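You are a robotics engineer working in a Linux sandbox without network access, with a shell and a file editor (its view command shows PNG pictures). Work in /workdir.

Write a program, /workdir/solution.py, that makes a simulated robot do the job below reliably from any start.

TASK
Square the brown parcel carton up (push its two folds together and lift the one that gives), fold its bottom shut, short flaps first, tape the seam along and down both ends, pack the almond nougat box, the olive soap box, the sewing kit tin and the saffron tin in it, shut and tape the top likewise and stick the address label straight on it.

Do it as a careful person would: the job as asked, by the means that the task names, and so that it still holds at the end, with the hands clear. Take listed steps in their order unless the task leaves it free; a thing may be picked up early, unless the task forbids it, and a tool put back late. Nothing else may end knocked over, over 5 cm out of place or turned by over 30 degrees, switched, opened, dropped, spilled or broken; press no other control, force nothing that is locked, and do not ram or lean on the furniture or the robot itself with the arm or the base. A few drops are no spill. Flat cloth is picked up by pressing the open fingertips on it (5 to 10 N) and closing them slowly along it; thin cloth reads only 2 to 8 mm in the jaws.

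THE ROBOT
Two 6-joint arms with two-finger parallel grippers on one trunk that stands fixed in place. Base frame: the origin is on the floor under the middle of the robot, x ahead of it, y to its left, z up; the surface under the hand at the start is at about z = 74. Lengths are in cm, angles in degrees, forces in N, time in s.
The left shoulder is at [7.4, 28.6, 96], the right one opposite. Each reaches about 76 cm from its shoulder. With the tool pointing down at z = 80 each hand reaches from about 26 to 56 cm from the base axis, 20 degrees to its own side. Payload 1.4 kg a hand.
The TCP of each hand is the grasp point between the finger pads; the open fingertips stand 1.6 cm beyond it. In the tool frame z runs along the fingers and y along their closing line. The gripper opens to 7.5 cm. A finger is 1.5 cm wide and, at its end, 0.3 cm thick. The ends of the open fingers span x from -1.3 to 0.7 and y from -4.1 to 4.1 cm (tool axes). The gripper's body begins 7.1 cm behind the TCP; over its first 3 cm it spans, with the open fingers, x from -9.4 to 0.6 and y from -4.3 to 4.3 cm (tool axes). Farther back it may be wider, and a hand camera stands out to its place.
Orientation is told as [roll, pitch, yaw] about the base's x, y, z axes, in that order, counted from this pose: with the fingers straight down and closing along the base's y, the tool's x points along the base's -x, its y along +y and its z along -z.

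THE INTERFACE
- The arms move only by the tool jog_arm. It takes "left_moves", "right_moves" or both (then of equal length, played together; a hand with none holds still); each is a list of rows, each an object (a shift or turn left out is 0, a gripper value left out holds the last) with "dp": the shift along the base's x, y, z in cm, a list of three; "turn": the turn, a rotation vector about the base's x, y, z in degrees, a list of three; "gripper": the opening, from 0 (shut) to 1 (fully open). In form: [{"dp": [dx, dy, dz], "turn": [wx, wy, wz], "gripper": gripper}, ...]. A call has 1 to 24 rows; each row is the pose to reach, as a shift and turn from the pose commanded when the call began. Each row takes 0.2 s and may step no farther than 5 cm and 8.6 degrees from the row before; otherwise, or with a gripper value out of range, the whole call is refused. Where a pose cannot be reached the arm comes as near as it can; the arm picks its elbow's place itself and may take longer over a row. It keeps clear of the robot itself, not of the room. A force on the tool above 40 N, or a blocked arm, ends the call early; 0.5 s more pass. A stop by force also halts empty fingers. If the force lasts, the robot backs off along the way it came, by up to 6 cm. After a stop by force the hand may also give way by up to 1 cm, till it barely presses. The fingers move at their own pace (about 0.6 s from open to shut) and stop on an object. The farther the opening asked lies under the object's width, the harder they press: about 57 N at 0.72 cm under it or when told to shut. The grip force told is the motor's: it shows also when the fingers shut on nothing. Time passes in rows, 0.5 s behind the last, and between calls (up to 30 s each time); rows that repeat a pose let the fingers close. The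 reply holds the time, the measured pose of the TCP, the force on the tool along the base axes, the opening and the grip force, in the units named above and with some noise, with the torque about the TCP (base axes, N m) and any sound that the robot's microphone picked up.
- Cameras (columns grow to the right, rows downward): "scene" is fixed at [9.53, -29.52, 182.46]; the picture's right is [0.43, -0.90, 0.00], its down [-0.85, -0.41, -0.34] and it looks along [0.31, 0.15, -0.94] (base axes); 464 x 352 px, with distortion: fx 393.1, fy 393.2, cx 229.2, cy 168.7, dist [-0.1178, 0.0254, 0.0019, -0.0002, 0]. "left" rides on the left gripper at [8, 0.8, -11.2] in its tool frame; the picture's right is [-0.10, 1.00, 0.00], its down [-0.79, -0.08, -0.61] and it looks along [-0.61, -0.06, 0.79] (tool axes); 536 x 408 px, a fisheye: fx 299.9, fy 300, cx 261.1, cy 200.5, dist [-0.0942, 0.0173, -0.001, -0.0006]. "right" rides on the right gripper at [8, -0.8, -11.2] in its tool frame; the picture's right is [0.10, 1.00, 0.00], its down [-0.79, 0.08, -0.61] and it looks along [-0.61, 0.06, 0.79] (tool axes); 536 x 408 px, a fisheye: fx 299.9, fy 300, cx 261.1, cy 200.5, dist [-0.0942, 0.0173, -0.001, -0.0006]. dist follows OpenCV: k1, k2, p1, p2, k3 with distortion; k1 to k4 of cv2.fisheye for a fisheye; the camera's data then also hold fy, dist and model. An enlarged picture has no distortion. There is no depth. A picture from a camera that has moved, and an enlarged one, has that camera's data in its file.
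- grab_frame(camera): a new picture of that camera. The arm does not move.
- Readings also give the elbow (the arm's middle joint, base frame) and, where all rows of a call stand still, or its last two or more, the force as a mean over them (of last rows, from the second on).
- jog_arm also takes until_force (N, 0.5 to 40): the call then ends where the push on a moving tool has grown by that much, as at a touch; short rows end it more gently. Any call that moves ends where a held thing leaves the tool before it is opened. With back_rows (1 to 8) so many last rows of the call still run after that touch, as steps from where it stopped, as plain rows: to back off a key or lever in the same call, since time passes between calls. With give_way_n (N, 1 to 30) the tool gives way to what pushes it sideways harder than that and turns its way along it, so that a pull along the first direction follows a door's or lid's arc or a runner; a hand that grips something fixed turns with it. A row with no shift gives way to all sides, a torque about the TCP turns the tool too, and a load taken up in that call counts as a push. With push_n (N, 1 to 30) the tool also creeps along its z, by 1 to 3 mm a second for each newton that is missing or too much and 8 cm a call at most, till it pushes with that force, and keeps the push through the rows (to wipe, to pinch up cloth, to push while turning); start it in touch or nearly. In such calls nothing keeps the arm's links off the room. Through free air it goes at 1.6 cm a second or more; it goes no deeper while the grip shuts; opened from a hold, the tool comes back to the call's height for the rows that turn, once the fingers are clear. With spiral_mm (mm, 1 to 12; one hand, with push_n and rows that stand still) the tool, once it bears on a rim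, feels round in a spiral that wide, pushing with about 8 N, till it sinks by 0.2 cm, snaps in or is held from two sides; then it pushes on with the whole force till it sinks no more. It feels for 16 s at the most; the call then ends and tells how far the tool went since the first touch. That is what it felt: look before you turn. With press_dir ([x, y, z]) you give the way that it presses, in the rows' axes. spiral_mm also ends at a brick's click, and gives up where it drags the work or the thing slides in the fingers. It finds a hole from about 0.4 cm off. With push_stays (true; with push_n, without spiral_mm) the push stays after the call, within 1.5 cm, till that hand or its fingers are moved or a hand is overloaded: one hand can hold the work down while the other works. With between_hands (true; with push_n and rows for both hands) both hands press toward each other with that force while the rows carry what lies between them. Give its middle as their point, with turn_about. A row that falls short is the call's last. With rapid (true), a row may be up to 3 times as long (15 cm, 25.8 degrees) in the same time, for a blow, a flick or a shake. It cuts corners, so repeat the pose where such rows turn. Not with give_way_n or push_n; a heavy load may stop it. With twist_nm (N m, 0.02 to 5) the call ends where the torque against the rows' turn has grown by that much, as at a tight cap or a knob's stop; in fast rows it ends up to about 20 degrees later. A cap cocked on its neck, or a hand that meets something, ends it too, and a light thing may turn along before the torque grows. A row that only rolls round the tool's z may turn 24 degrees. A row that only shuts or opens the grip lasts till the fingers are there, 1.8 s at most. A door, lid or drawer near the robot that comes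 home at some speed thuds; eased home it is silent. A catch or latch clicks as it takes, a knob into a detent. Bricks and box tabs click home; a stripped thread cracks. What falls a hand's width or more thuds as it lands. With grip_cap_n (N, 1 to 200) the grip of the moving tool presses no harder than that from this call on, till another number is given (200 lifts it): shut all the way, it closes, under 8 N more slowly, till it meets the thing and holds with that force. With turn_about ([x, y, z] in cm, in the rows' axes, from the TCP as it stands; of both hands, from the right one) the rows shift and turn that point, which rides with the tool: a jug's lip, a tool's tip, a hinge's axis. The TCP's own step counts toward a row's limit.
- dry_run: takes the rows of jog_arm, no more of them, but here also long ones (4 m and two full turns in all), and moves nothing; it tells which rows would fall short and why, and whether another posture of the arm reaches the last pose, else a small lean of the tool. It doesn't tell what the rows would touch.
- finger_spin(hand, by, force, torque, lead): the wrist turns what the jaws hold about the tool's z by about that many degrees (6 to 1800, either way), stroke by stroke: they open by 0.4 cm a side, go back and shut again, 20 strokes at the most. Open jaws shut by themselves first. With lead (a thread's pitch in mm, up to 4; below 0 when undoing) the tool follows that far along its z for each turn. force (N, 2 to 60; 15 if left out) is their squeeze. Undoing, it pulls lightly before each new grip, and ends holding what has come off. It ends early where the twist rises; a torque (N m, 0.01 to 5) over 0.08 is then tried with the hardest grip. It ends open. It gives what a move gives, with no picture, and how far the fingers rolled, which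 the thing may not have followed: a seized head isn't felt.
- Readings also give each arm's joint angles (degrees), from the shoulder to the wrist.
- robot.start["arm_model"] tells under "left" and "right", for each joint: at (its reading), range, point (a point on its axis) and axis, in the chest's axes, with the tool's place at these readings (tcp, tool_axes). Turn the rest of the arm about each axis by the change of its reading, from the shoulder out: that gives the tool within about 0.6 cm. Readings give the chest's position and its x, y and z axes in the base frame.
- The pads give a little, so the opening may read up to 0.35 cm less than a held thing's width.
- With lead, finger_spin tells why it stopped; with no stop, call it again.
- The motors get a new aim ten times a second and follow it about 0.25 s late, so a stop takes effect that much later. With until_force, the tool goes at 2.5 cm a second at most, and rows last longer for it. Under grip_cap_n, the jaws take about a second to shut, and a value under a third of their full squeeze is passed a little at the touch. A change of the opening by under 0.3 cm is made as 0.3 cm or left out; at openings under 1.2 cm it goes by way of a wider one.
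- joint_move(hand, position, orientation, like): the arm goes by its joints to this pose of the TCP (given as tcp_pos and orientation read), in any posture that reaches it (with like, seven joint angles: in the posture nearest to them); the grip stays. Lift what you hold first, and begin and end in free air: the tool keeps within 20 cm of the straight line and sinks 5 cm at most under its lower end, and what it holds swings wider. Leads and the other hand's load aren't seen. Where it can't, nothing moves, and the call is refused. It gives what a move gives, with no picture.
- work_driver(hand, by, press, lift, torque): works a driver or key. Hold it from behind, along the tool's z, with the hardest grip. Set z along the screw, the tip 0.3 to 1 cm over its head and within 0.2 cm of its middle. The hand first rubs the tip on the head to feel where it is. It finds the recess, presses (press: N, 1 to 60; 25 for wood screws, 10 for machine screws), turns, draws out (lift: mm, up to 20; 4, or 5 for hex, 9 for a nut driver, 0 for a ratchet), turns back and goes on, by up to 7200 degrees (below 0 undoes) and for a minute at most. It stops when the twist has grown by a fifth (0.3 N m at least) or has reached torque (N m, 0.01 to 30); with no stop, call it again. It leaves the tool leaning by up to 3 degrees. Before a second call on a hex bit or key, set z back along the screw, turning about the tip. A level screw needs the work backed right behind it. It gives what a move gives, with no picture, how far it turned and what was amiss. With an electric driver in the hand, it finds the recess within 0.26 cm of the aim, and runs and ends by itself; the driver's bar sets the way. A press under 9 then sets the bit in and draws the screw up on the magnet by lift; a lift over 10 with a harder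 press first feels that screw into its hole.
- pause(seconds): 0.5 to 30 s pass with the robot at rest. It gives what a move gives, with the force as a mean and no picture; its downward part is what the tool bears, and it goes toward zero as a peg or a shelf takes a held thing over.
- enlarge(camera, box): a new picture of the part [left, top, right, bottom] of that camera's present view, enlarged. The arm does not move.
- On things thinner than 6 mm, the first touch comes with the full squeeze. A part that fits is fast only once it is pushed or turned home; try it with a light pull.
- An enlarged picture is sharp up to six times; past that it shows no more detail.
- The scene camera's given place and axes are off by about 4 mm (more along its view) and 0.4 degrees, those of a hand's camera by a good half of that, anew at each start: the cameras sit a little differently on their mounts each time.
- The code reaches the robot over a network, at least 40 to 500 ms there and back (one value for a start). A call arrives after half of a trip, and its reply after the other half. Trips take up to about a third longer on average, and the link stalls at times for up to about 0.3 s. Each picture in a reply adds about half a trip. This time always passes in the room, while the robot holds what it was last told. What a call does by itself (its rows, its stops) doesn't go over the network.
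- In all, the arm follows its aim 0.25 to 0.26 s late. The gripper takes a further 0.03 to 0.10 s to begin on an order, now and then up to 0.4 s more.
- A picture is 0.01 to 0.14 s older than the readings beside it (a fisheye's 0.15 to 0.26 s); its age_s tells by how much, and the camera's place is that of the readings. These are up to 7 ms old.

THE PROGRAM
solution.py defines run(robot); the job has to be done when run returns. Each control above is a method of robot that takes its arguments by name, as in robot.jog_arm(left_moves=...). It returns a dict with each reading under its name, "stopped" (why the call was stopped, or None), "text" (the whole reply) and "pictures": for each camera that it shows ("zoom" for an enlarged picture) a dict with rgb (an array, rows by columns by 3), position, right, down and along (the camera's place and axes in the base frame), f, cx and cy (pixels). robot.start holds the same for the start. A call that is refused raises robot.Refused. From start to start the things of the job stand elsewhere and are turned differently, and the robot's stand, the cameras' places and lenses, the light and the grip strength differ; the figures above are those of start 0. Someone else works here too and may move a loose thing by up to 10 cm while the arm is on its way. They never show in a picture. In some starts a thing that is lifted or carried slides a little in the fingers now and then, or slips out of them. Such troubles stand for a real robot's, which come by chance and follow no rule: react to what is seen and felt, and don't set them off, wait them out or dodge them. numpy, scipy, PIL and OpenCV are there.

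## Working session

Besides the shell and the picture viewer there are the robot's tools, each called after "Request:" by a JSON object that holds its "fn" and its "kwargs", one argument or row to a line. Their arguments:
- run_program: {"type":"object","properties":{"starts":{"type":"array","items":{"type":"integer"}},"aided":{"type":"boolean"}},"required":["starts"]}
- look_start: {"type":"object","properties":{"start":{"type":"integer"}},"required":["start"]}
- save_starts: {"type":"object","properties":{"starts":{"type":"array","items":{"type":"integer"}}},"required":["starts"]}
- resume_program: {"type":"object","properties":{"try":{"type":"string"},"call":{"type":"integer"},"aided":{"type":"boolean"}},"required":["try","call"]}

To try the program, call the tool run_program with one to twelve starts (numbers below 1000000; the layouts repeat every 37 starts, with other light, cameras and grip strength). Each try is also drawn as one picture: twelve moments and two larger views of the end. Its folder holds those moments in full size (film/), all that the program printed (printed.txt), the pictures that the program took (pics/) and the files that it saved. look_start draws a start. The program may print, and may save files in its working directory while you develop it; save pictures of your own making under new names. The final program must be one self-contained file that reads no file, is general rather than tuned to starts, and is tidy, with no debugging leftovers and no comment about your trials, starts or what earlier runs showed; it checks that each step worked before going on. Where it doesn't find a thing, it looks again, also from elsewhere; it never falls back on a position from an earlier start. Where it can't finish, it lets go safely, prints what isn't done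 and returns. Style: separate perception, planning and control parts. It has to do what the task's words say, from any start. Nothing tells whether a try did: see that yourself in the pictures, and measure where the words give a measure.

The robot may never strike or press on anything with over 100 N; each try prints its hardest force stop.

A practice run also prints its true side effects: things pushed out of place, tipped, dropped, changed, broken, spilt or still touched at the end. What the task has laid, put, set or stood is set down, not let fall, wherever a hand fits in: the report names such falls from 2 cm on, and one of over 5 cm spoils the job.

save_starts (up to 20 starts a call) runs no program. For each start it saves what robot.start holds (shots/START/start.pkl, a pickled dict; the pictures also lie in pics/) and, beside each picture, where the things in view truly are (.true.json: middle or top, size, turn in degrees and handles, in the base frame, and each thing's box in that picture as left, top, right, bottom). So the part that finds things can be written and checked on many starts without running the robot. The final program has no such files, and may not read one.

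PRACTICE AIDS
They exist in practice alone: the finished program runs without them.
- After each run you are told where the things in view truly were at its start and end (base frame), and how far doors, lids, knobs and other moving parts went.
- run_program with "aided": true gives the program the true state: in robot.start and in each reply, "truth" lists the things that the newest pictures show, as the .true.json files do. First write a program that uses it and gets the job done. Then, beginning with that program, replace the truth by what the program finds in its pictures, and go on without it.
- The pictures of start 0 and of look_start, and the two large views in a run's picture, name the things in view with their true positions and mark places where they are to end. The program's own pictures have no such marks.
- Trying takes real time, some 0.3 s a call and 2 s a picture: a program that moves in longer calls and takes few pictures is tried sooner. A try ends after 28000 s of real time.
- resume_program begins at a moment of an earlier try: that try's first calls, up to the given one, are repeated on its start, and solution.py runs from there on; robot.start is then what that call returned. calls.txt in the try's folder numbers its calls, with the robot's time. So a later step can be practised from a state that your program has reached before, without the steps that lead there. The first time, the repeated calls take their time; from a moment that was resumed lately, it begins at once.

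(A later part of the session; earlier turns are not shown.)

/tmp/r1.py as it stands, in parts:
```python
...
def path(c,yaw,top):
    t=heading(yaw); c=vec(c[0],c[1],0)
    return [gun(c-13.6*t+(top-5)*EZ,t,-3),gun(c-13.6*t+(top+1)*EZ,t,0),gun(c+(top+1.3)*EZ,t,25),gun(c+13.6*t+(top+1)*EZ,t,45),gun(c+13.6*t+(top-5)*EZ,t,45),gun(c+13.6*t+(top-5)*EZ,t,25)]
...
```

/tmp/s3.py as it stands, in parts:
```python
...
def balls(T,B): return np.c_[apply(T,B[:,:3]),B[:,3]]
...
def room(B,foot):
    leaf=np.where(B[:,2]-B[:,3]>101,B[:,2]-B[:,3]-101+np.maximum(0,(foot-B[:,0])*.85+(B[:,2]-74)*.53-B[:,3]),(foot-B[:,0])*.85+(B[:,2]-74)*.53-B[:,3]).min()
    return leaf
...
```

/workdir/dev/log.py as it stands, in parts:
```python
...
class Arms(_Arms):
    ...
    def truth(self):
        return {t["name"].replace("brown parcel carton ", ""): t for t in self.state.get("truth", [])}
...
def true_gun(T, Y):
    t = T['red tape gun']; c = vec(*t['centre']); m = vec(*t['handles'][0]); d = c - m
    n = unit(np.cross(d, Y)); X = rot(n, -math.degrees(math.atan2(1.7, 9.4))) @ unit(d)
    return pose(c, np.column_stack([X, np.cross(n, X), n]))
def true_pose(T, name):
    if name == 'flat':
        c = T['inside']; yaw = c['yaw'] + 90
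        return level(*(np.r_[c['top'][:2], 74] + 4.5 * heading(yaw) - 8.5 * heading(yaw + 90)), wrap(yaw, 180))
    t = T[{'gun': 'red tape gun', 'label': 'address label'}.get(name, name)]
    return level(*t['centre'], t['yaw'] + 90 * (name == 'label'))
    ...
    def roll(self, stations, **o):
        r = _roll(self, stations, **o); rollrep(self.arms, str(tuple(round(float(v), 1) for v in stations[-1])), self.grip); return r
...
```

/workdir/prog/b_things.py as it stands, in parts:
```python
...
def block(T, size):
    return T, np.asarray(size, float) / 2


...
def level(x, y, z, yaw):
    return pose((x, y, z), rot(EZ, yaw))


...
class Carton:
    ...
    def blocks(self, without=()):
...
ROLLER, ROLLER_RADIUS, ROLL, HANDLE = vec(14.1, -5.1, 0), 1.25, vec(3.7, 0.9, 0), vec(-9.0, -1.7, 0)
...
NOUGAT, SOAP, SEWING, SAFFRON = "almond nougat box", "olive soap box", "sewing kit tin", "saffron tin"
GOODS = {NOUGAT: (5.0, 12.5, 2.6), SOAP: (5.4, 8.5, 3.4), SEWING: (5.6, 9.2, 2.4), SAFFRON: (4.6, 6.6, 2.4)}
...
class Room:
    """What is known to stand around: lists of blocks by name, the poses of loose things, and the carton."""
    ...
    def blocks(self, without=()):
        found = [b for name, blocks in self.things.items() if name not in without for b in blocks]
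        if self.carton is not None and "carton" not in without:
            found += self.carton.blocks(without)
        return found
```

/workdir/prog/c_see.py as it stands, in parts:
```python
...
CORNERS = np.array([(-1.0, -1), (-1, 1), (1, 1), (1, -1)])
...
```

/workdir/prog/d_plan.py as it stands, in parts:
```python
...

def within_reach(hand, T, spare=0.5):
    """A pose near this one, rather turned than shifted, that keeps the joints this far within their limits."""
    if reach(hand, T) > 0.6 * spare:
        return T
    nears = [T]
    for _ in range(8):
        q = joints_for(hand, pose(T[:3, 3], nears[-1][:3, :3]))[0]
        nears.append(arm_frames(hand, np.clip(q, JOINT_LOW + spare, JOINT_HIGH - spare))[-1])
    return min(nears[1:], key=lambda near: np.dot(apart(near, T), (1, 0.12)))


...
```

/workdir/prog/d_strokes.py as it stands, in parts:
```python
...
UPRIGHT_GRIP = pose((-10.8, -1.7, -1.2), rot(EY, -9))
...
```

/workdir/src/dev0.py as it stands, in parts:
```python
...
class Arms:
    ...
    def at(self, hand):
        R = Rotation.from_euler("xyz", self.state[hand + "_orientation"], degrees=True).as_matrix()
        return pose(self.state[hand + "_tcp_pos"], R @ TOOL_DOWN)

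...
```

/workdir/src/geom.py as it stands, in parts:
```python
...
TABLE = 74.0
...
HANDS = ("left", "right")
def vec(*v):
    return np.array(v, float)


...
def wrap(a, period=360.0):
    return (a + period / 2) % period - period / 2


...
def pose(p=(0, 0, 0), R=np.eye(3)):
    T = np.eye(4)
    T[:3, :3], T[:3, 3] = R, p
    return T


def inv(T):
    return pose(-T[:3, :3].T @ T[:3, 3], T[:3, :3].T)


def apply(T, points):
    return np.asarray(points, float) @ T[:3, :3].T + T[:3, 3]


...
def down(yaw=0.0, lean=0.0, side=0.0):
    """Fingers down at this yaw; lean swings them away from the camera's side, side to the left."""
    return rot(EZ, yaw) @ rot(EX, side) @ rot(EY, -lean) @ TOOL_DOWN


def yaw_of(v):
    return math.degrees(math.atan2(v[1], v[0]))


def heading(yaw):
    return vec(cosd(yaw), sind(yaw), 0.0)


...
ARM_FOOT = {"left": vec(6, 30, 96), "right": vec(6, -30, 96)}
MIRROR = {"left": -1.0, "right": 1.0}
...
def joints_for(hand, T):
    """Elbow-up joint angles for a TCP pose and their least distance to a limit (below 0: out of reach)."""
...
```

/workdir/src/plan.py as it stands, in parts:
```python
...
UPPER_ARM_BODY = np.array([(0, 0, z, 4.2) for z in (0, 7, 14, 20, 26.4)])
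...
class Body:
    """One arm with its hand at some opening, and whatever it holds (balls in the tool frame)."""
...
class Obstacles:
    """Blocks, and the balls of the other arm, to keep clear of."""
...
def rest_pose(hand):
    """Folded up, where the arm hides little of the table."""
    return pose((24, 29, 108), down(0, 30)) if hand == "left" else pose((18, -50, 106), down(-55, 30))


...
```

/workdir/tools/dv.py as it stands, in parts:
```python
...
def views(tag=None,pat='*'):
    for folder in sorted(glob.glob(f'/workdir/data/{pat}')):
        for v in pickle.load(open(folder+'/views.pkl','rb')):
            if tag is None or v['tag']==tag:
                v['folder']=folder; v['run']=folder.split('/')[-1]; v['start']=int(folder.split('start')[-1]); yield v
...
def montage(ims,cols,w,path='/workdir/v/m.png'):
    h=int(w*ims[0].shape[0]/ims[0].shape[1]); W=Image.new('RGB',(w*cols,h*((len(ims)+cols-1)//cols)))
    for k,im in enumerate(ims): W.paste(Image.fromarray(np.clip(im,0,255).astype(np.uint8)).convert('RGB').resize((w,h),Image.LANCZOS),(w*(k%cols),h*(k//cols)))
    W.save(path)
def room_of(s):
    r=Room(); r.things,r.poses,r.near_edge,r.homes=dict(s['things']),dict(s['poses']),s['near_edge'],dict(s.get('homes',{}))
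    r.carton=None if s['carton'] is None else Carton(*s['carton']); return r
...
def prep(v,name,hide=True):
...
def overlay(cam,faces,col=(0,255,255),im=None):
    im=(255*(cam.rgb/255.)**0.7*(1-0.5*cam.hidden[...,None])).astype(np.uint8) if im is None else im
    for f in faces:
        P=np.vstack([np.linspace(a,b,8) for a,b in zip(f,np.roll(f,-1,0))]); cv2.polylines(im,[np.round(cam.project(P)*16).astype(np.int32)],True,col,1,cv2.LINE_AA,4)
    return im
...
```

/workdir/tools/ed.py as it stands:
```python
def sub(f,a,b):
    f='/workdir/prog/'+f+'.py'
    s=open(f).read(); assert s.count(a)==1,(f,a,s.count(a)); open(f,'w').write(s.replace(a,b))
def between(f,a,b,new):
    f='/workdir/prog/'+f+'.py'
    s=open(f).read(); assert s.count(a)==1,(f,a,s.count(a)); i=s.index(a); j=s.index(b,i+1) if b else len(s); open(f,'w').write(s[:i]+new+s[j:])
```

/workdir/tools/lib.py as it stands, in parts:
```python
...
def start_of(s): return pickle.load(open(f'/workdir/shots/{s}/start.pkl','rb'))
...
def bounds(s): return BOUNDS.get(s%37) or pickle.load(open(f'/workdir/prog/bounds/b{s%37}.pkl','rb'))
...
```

View /workdir/v/m.png

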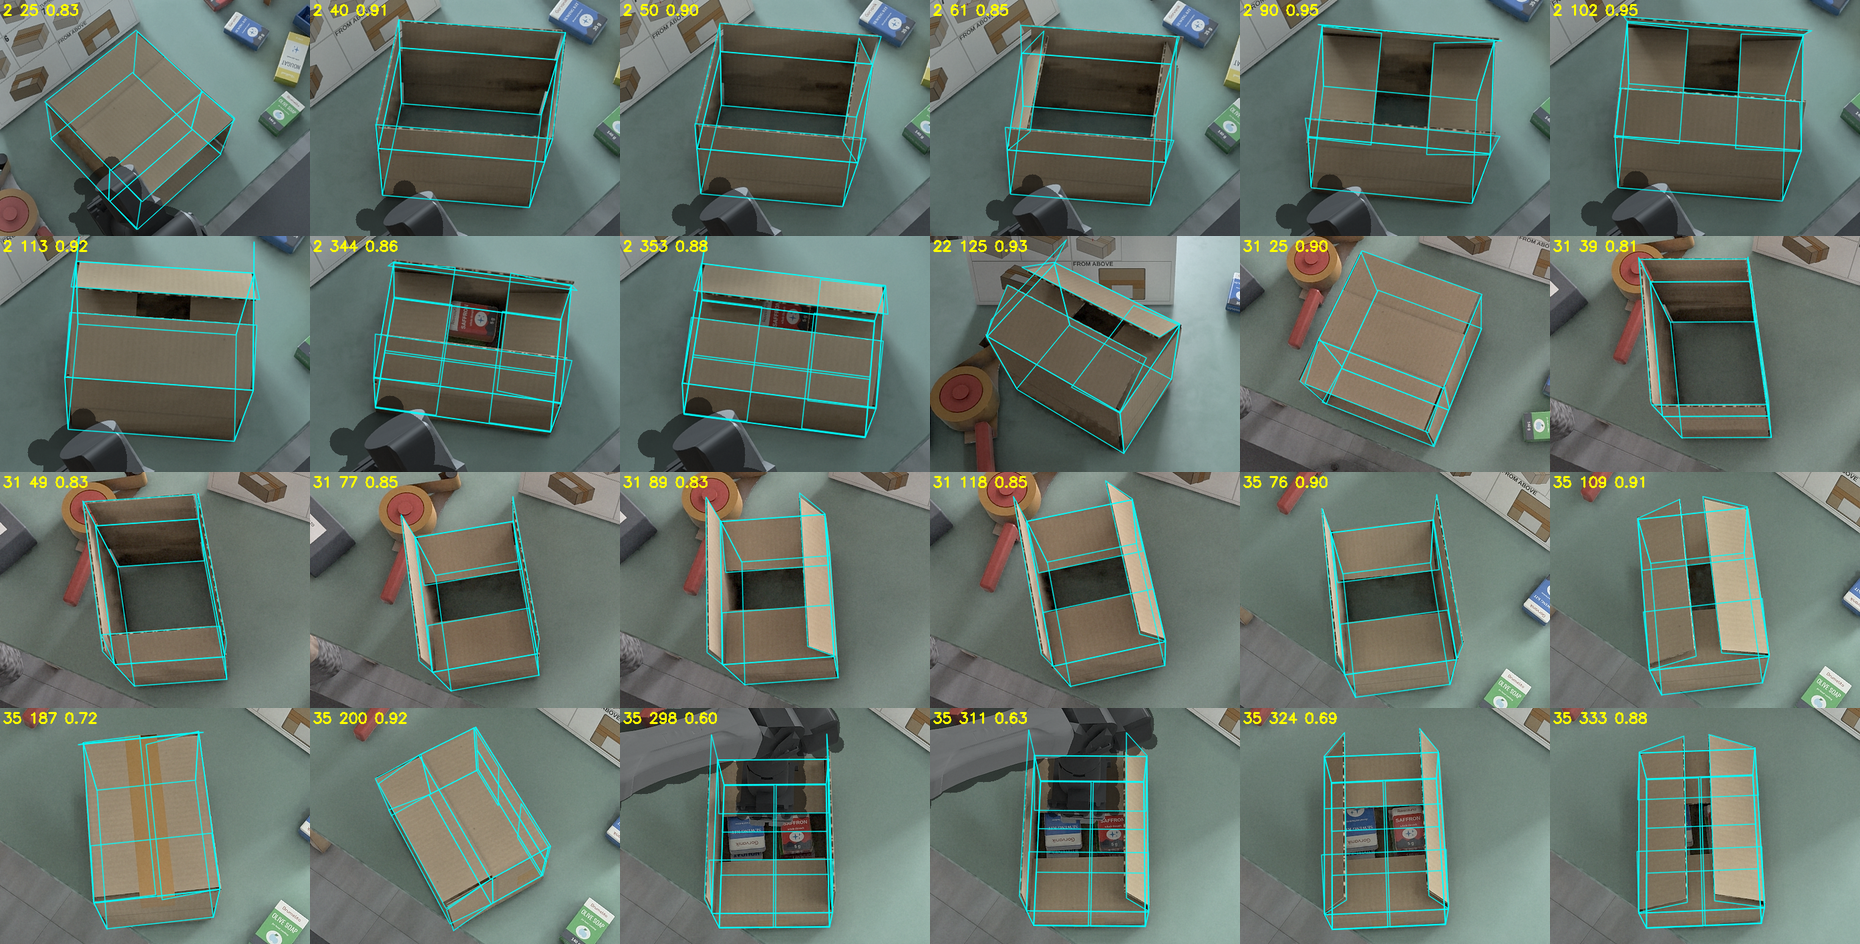

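```bash
cd /workdir; export OMP_NUM_THREADS=1 OPENBLAS_NUM_THREADS=1; cat >> tools/dv.py <<'E'
def rect(T,sx,sy,z=0): return apply(T,np.c_[CORNERS*(sx/2,sy/2),np.full(4,z)])
E
cat > /tmp/a.py <<'E'
exec(open('/workdir/tools/dv.py').read())
ims=[]
for s in (44,9,22):
  for v in views(None,f'133_start{s}'):
    if v['tag']=='flat':
        cam=prep(v,v['hand']); ims.append(overlay(cam,[rect(true_pose(v['truth'],'flat'),27.1,41.2,0.5)]))
    if v['tag']=='close' and v['name'] in('gun',NOUGAT,SOAP,SAFFRON) and len(ims)%6:
        cam=prep(v,v['hand']); T=true_pose(v['truth'],v['name'])
        if v['name']==NOUGAT and v['n']==223: continue
        ims.append(overlay(cam,[rect(T,*GOODS[v['name']][:2],GOODS[v['name']][2]/2)] if v['name'] in GOODS else [rect(T@pose(HANDLE),13,2.2,1),rect(T@pose(ROLL),11,11,2.5)]))
montage(ims,6,320)
E
python3 /tmp/a.py
```

```text
(no output)
```

View /workdir/v/m.png

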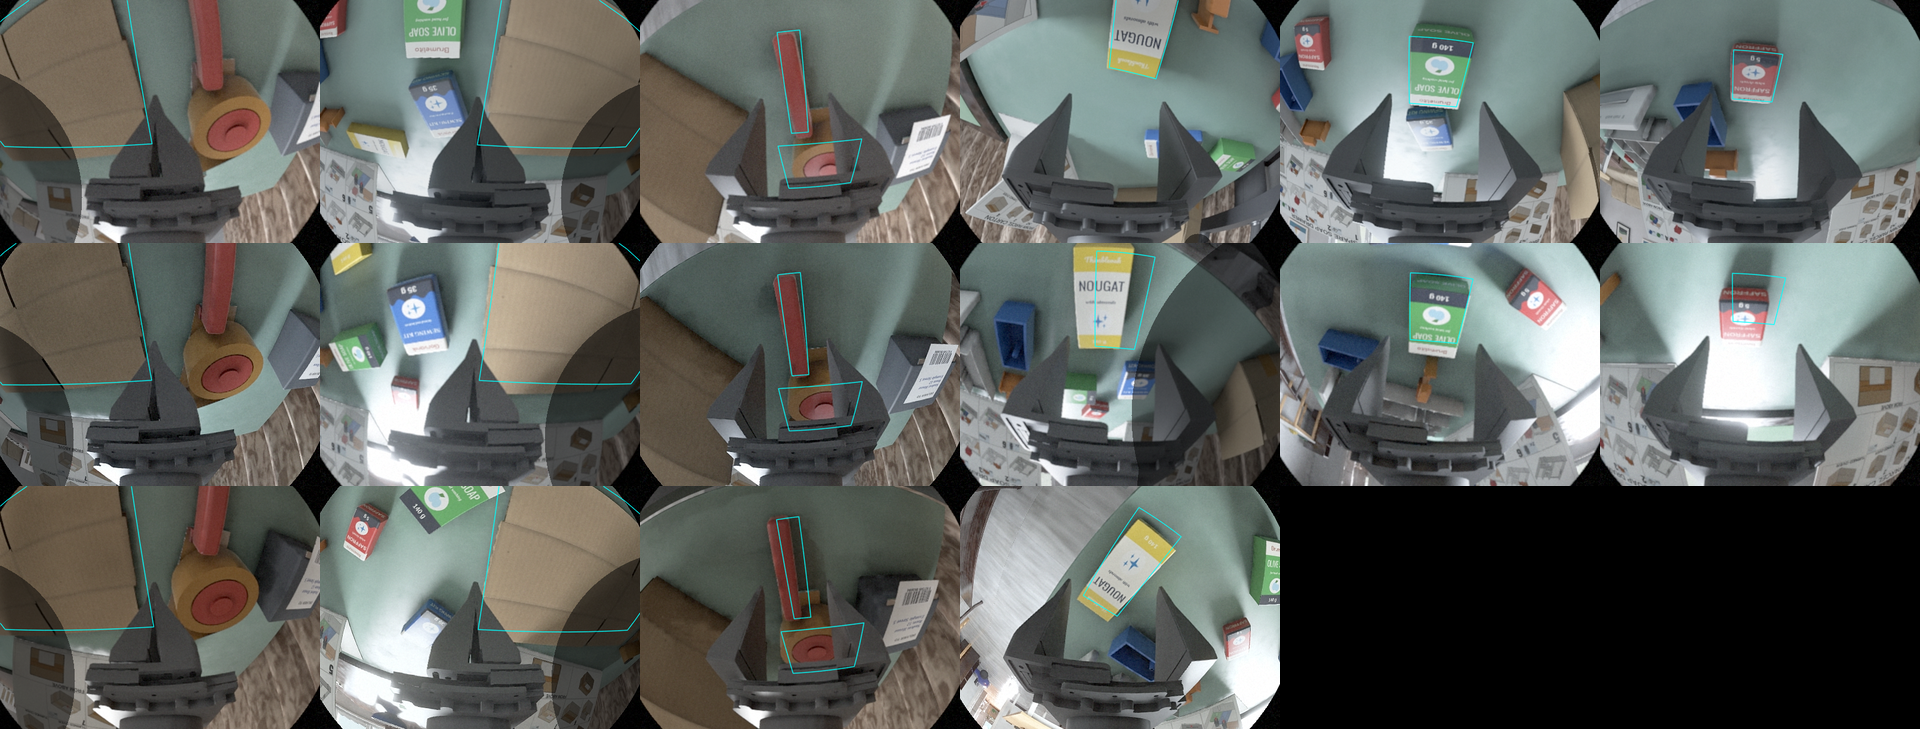

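```bash
cd /workdir; export OMP_NUM_THREADS=1; grep -hE "(flat|gun|label|box|tin) \[.*moved \[ *([2-9]|1[0-9])\.[0-9]* +[0-9.]+ *\]$" -H runs/1[0-3]*/log.txt | cut -c6-110 | tr -s ' ' | awk -F'[_/]' '!s[$2]++' | head -30; cat > /tmp/a.py <<'E'
exec(open('/workdir/tools/dv.py').read())
N={}; G=[]; LF=[]
for s in range(37):
    T=truth(s); goods=[true_pose(T,k) for k in GOODS]; G+=[(*g[:2,3],wrap(yaw_of(g[:3,1]),180)) for g in goods]
    for k,t in T.items():
        if k in GOODS or 'size' not in t or 'centre' not in t or t['centre'][1]>-15: continue
        o=Obstacles([block(level(*t['centre'],t['yaw']),t['size'])])
        gap=min(o.gap(np.c_[np.vstack([np.linspace(a,b,6) for a,b in zip(r,np.roll(r,1,0))]),np.zeros(24)]) for r in (rect(g,*GOODS[n][:2]) for g,n in zip(goods,GOODS)))
        N.setdefault(k,[]).append((gap,*t['centre'],*t['size']))
    LF.append([*bounds(s),*true_pose(T,'label')[:2,3],*true_pose(T,'gun')[:2,3],*true_pose(T,'flat')[:2,3]] if 'inside' in T else [0]*10)
for k,v in N.items(): v=np.array(v); print(k,len(v),'gap',np.sort(v[:,0])[:3].round(1),'x',v[:,1].min(),v[:,1].max(),'y',v[:,2].min(),v[:,2].max(),'z',v[0,3],v[0,4:])
G=np.array(G); print('goods',G.min(0),G.max(0)); LF=np.array(LF)
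for n,v in (('foot-near',LF[:,2]-LF[:,0]),('left-end',LF[:,1]-LF[:,3]),('left-labely',LF[:,1]-LF[:,5]),('left-guny',LF[:,1]-LF[:,7]),('labelx-near',LF[:,4]-LF[:,0]),('gunx-near',LF[:,6]-LF[:,0]),('flatx-near',LF[:,8]-LF[:,0]),('left-flaty',LF[:,1]-LF[:,9])): print(n,np.percentile(v,[0,10,50,90,100]).round(1))
print([ (k,t) for k,t in truth(0).items() if 'leaf' in k or 'feeder' in k or 'gun' in k])
E
python3 /tmp/a.py
```

```text
130_start0/log.txt: [262] gun [46.7 25.7 76.9] moved [2.3 3. ]
130_start7/log.txt: [65] gun [52.7 28.8 76.9] moved [ 4. 21.]
131_start4/log.txt: flat [ 30.81 -21.52] -29 moved [ 6.5 13. ]
132_start16/log.txt: [237] olive soap box [ 26.7 -32.7 75.7] moved [ 8.9 23. ]
132_start2/log.txt: [340] gun [47.2 35.9 76.9] moved [2.9 4. ]
132_start35/log.txt: [247] olive soap box [ 48.4 -24.9 75.7] moved [ 6.4 10. ]
132_start9/log.txt: [277] sewing kit tin [ 45.7 -39.6 75.2] moved [6.2 1. ]
133_start41/log.txt: flat [ 40.85 -22.38] -1 moved [11.4 15. ]
133_start44/log.txt: [219] almond nougat box [ 60. -49.6 75.3] moved [5.9 0. ]
softener insert 37 gap [1.6 1.9 2. ] x 32.5 52.5 y -63.6 -43.6 z 75.9 [4.3 9.  3.8]
drawer front panel 23 gap [10.7 11.1 11.8] x 28.3 48.3 y -80.0 -60.0 z 77.6 [19.   2.4  7.2]
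liquid detergent gate 20 gap [2.4 2.8 2.8] x 45.0 60.0 y -64.0 -44.0 z 76.8 [6.9 1.6 5.6]
bleach insert 8 gap [34.1 35.6 35.8] x 36.5 46.5 y -95.9 -75.9 z 75.9 [4.3 6.6 3.8]
soap drawer body 11 gap [11.1 11.5 12.8] x 44.6 59.6 y -80.0 -60.0 z 76.4 [17.  20.7  4.8]
goods [ 21.7 -57.5 -90. ] [ 70.3 -11.9  90. ]
foot-near [37.1 39.  44.  45.8 46.7]
left-end [21.  27.7 35.4 41.7 45.6]
left-labely [ 8.3  8.9 10.5 11.7 13.1]
left-guny [24.5 25.4 26.6 27.6 29.4]
labelx-near [10.9 15.7 24.5 33.  36.8]
gunx-near [19.3 21.  23.7 26.  35.5]
flatx-near [10.9 14.1 19.2 24.7 28.6]
left-flaty [53.9 55.2 57.3 59.8 61.5]
[('red tape gun', {'name': 'red tape gun', 'centre': [44.6, 26.6, 76.9], 'size': [30.7, 12.5, 5.8], 'yaw': 4.0, 'tilt': 0, 'foot_top_z': [74.0, 79.8], 'handles': [[35.4, 24.3, 76.9]], 'box': [95, 67, 168, 147]})]
```

```bash
cd /workdir; export OMP_NUM_THREADS=1 OPENBLAS_NUM_THREADS=1; python3 - <<'E'
import sys; sys.path.insert(0,'tools')
from ed import *
sub('d_plan','''def within_reach(''','''def plan_rest(room, hand, eye):
    """Where an arm hides least of the work from a camera at this place."""
    sights = np.array([(x, y, z) for x in range(26, 63, 6) for y in range(-48, 53, 5) for z in (TABLE, TABLE + 15)])
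    worth = np.where(np.hypot(sights[:, 0] - 42, sights[:, 1] - 2) < 21, 1.0, 0.15 * (sights[:, 2] == TABLE))
    lines = (sights - eye) / np.linalg.norm(sights - eye, axis=1, keepdims=True)
    body, obstacles, side = Body(hand, 7.5), Obstacles(room.blocks()), -MIRROR[hand]

    def cost(T):
        (q, spare), balls = joints_for(hand, T), body.at(T)
        offsets = balls[:, :3] - eye
        hidden = ((offsets ** 2).sum(axis=1) - (lines @ offsets.T) ** 2 < (balls[:, 3] + 1.5) ** 2).any(axis=1)
        cramped = spare < 10 or obstacles.gap(balls[:-len(UPPER_ARM_BODY)]) < 4 or side * T[1, 3] < 22
        return worth @ hidden + np.abs(q - usual).sum() / 40 + 1000 * cramped

    usual = joints_for(hand, rest_pose(hand))[0]
    return min([rest_pose(hand)] + [pose(vec(*ARM_FOOT[hand][:2], z) + radius * heading(side * turn), down(side * turn, lean))
                                    for turn in range(-20, 126, 18) for radius in (18, 26, 36, 46)
                                    for z in (98, 106, 120, 134) for lean in (0, 30, 70)], key=cost)


def within_reach(''')
E
cat > /tmp/a.py <<'E'
exec(open('/workdir/tools/dv.py').read())
sights=np.array([(x,y,z) for x in range(28,57,4) for y in range(-12,17,4) for z in (76,84,92)],float)
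def occ(h,T,eye):
    b=Body(h,7.5).at(T); l=(sights-eye)/np.linalg.norm(sights-eye,axis=1,keepdims=True); o=b[:,:3]-eye
    return (((o**2).sum(1)-(l@o.T)**2)<(b[:,3]+.7)**2).any(1).mean()
for s in sorted(int(d) for d in os.listdir('shots')):
    eye=vec(*start_of(s)['pictures']['scene']['position']); out=''
    for h in HANDS:
        T=plan_rest(Room(),h,eye); a,b=occ(h,rest_pose(h),eye),occ(h,T,eye)
        if a>0.03: out+=f' {h} {a:.2f}->{b:.2f} q{joints_for(h,T)[0][:4].round().astype(int)} {T[:3,3].round().astype(int)}'
    if out: print(s,eye.round().astype(int),out)
E
python3 /tmp/a.py | tr -s ' '
```

```text
2 [ 4 47 212] left 0.08->0.01 q[ 2 -74 141 43] [ 24 29 106]
9 [ -48 -165 219] right 0.61->0.00 q[-124 28 53 69] [-20 -68 106]
20 [ -71 -127 149] right 0.39->0.26 q[ 2 -51 103 58] [ 24 -29 120]
33 [-42 -75 221] right 0.18->0.00 q[-124 24 78 48] [-20 -68 98]
39 [ 6 47 213] left 0.07->0.01 q[ 2 -74 141 43] [ 24 29 106]
41 [ -8 -97 187] right 0.31->0.00 q[-88 -40 133 57] [ 7 -48 98]
47 [-23 -92 223] right 0.10->0.00 q[-124 7 97 76] [ -9 -52 98]
51 [ 4 -67 144] right 0.88->0.00 q[-106 -18 104 64] [ -1 -55 106]
56 [ 14 -80 140] right 0.42->0.00 q[-88 -18 104 64] [ 7 -56 106]
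59 [ -83 -149 220] right 0.57->0.23 q[-124 24 78 48] [-20 -68 98]
93 [ 5 -109 156] right 0.43->0.00 q[-88 -18 104 64] [ 7 -56 106]
```

```bash
cd /workdir; export OMP_NUM_THREADS=1 OPENBLAS_NUM_THREADS=1; cat > /tmp/a.py <<'E'
exec(open('/workdir/tools/dv.py').read())
ims=[]
for s in (44,9,22,47):
  Z=list(views('survey zoom',f'133_start{s}')); ims.append(overlay(prep(Z[0],'zoom',0),[]))
  if s==22: ims+=[overlay(prep(Z[2],'zoom',0),[])]+[overlay(prep(v,'zoom',0),[]) for v in list(views('gun',f'133_start{s}'))[:2]]+[overlay(prep(v,'right',0),[]) for v in list(views('gun',f'133_start{s}'))[:2]]; continue
  if s==47: ims+=[overlay(prep(Z[2],'zoom',0),[])]+[overlay(prep(v,'zoom',0),[]) for v in list(views('gun',f'133_start{s}'))[:2]]+[overlay(prep(v,'right',0),[]) for v in list(views('gun',f'133_start{s}'))[:2]]; continue
  for v in views(None,f'133_start{s}'):
    if v['tag'].startswith('label') or v.get('name')=='label': ims.append(overlay(prep(v,v['pics'][0][1],0),[]))
montage(ims,6,320)
E
python3 /tmp/a.py
```

```text
(no output)
```

View /workdir/v/m.png

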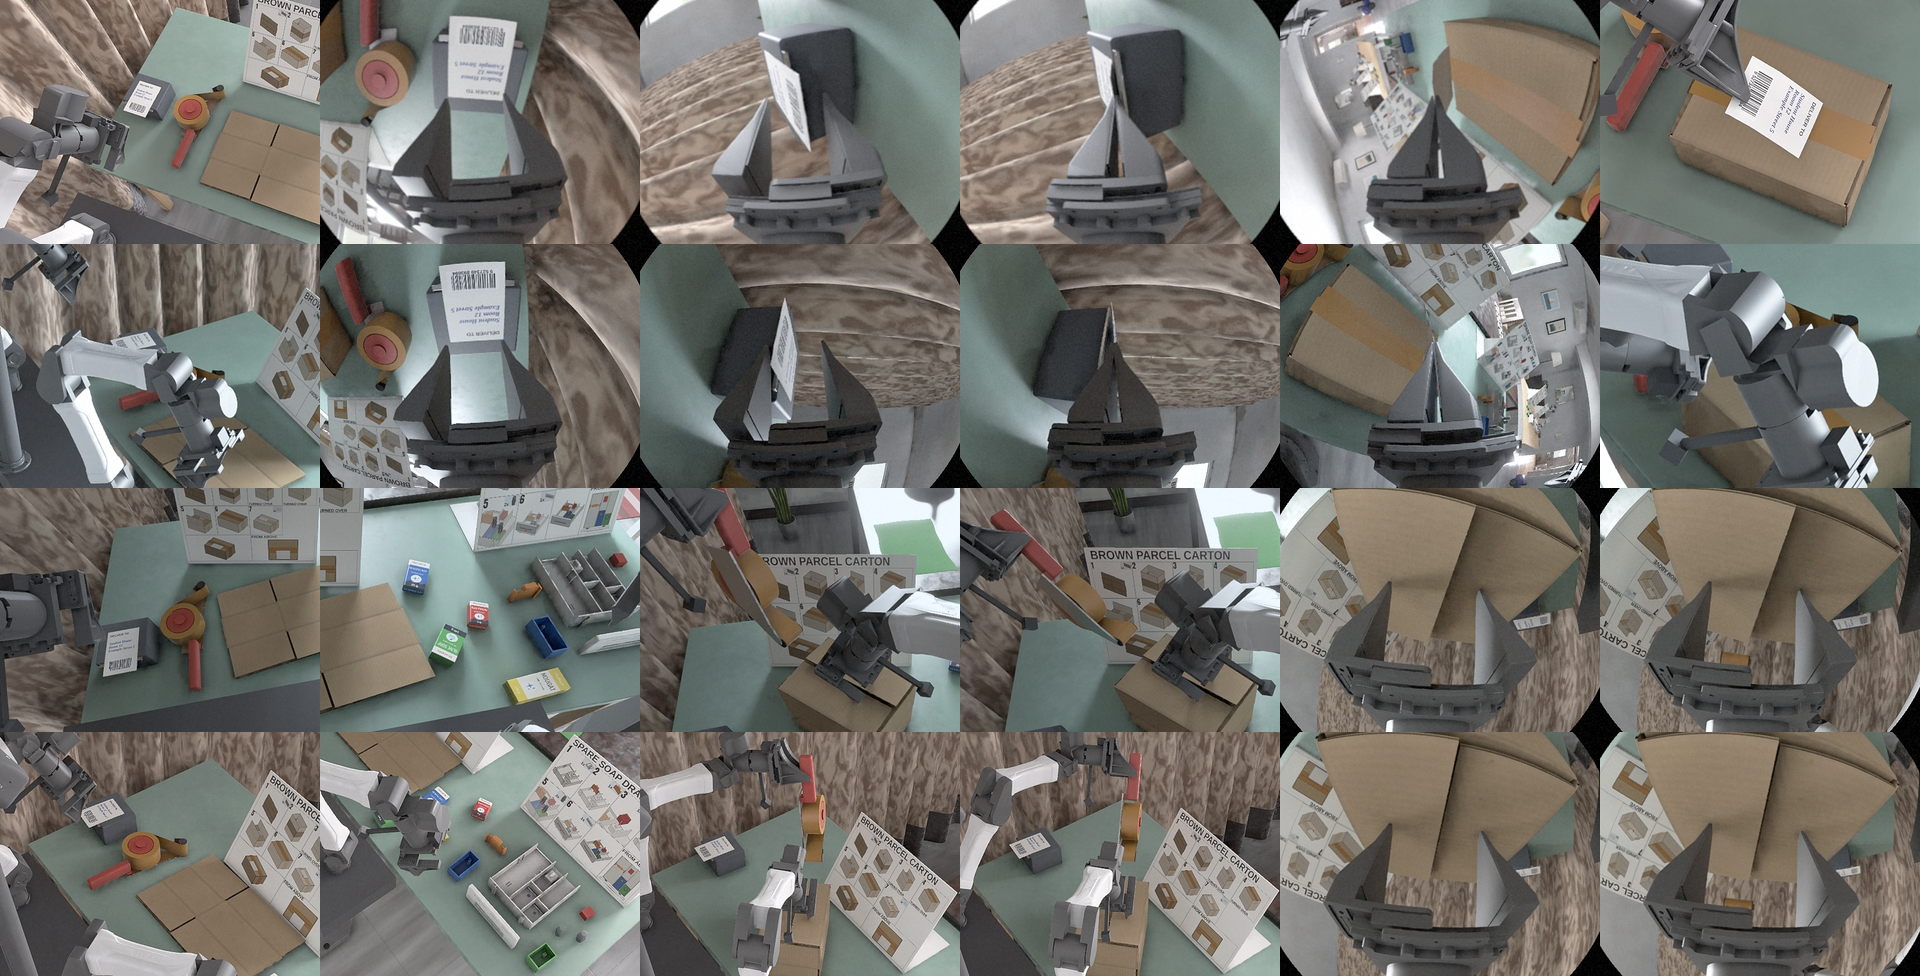

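```bash
cd /workdir; export OMP_NUM_THREADS=1 OPENBLAS_NUM_THREADS=1; cat > /tmp/a.py <<'E'
exec(open('/workdir/tools/dv.py').read())
ims=[]
for s in (44,47,2):
  V=list(views('gun',f'133_start{s}'))[2:5]
  ims+=[overlay(prep(v,'zoom',0),[]) for v in V]+[overlay(prep(v,'right',0),[]) for v in V]
montage(ims,6,320)
row=[]
for v in views('gun'):
    if 'red tape gun' not in v['truth']: row.append('-'); continue
    C=room_of(v['room']).carton; H=v['at']['left']; G=true_gun(v['truth'],H[:3,1])
    r=apply(inv(H)@G,ROLLER)-apply(inv(UPRIGHT_GRIP),ROLLER)
    row.append('%4.1f %4.1f %4.1f'%tuple(UPRIGHT_GRIP[:3,:3]@r))
    if len(row)==5: print(v['start'],' | '.join(row)); row=[]
E
python3 /tmp/a.py
```

```text
2 -1.6  1.7 -2.9 | -0.3  1.7 -4.0 | -1.3  1.6 -3.1 | -1.9  1.4 -2.4 | -2.2  1.8 -2.1
22 -0.3 -1.1 -1.2 | -0.9 -0.6  0.0 | -0.6 -0.3 -0.9 |  0.1 -0.0 -2.0 |  0.3 -0.0 -2.2
33 -1.8 -1.2 -0.3 | -0.8 -1.1 -0.5 | -3.4 -0.0 -4.6 | -1.3 -0.7 -4.8 | -2.8 -0.7 -4.3
35 -4.0 -0.6 -4.0 | -4.4 -0.5 -4.8 | -1.4  1.5  1.5 | -1.4  1.9  1.7 | -1.6  1.7  1.7
35 -1.5  1.8  1.7 | -1.5  1.9  2.1 | -0.5  1.6 -2.7 | -0.5  1.8 -2.4 | -0.7  1.8 -2.6
44 -0.6  1.8 -2.6 | -0.5  2.0 -2.2 | -1.0 -1.9 -3.1 | -1.3 -1.7 -3.8 | -0.4  2.2  1.8
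44 -1.1  2.8  1.9 | -0.8  2.8  1.0 | -0.3  3.0  1.2 | -0.3  3.4  2.2 |  1.2  2.3 -3.7
47  0.6  3.0 -3.8 |  0.7  3.1 -4.3 |  1.4  3.2 -4.3 |  1.6  3.2 -3.3 | -0.1  0.2  3.0
47 -1.4  0.6  3.4 | -0.6  0.9  3.0 |  0.5  1.3  2.9 |  0.5  1.2  3.6 | -0.3  0.2  4.4
53 -1.7  0.5  5.0 | -1.0  0.7  4.5 |  0.2  1.1  4.4 |  0.4  1.6  5.3 | -1.0 -0.8  0.9
54 -1.2 -0.8  0.8 | -1.1 -0.6  0.6 | -0.9 -0.5  1.0 | -0.8 -0.5  1.1 |  0.5  0.8 -0.4
9 -0.4  1.4  0.1 | -1.2  0.8 -2.2 | -0.8  1.2 -1.9 | -1.3  1.1 -2.0 | -1.4  1.4 -2.1
9 -1.4  1.3 -2.6 | -1.1  0.8 -2.8 | -0.6  1.3 -2.7 | -1.1  1.2 -2.8 | -1.1  1.5 -2.7
```

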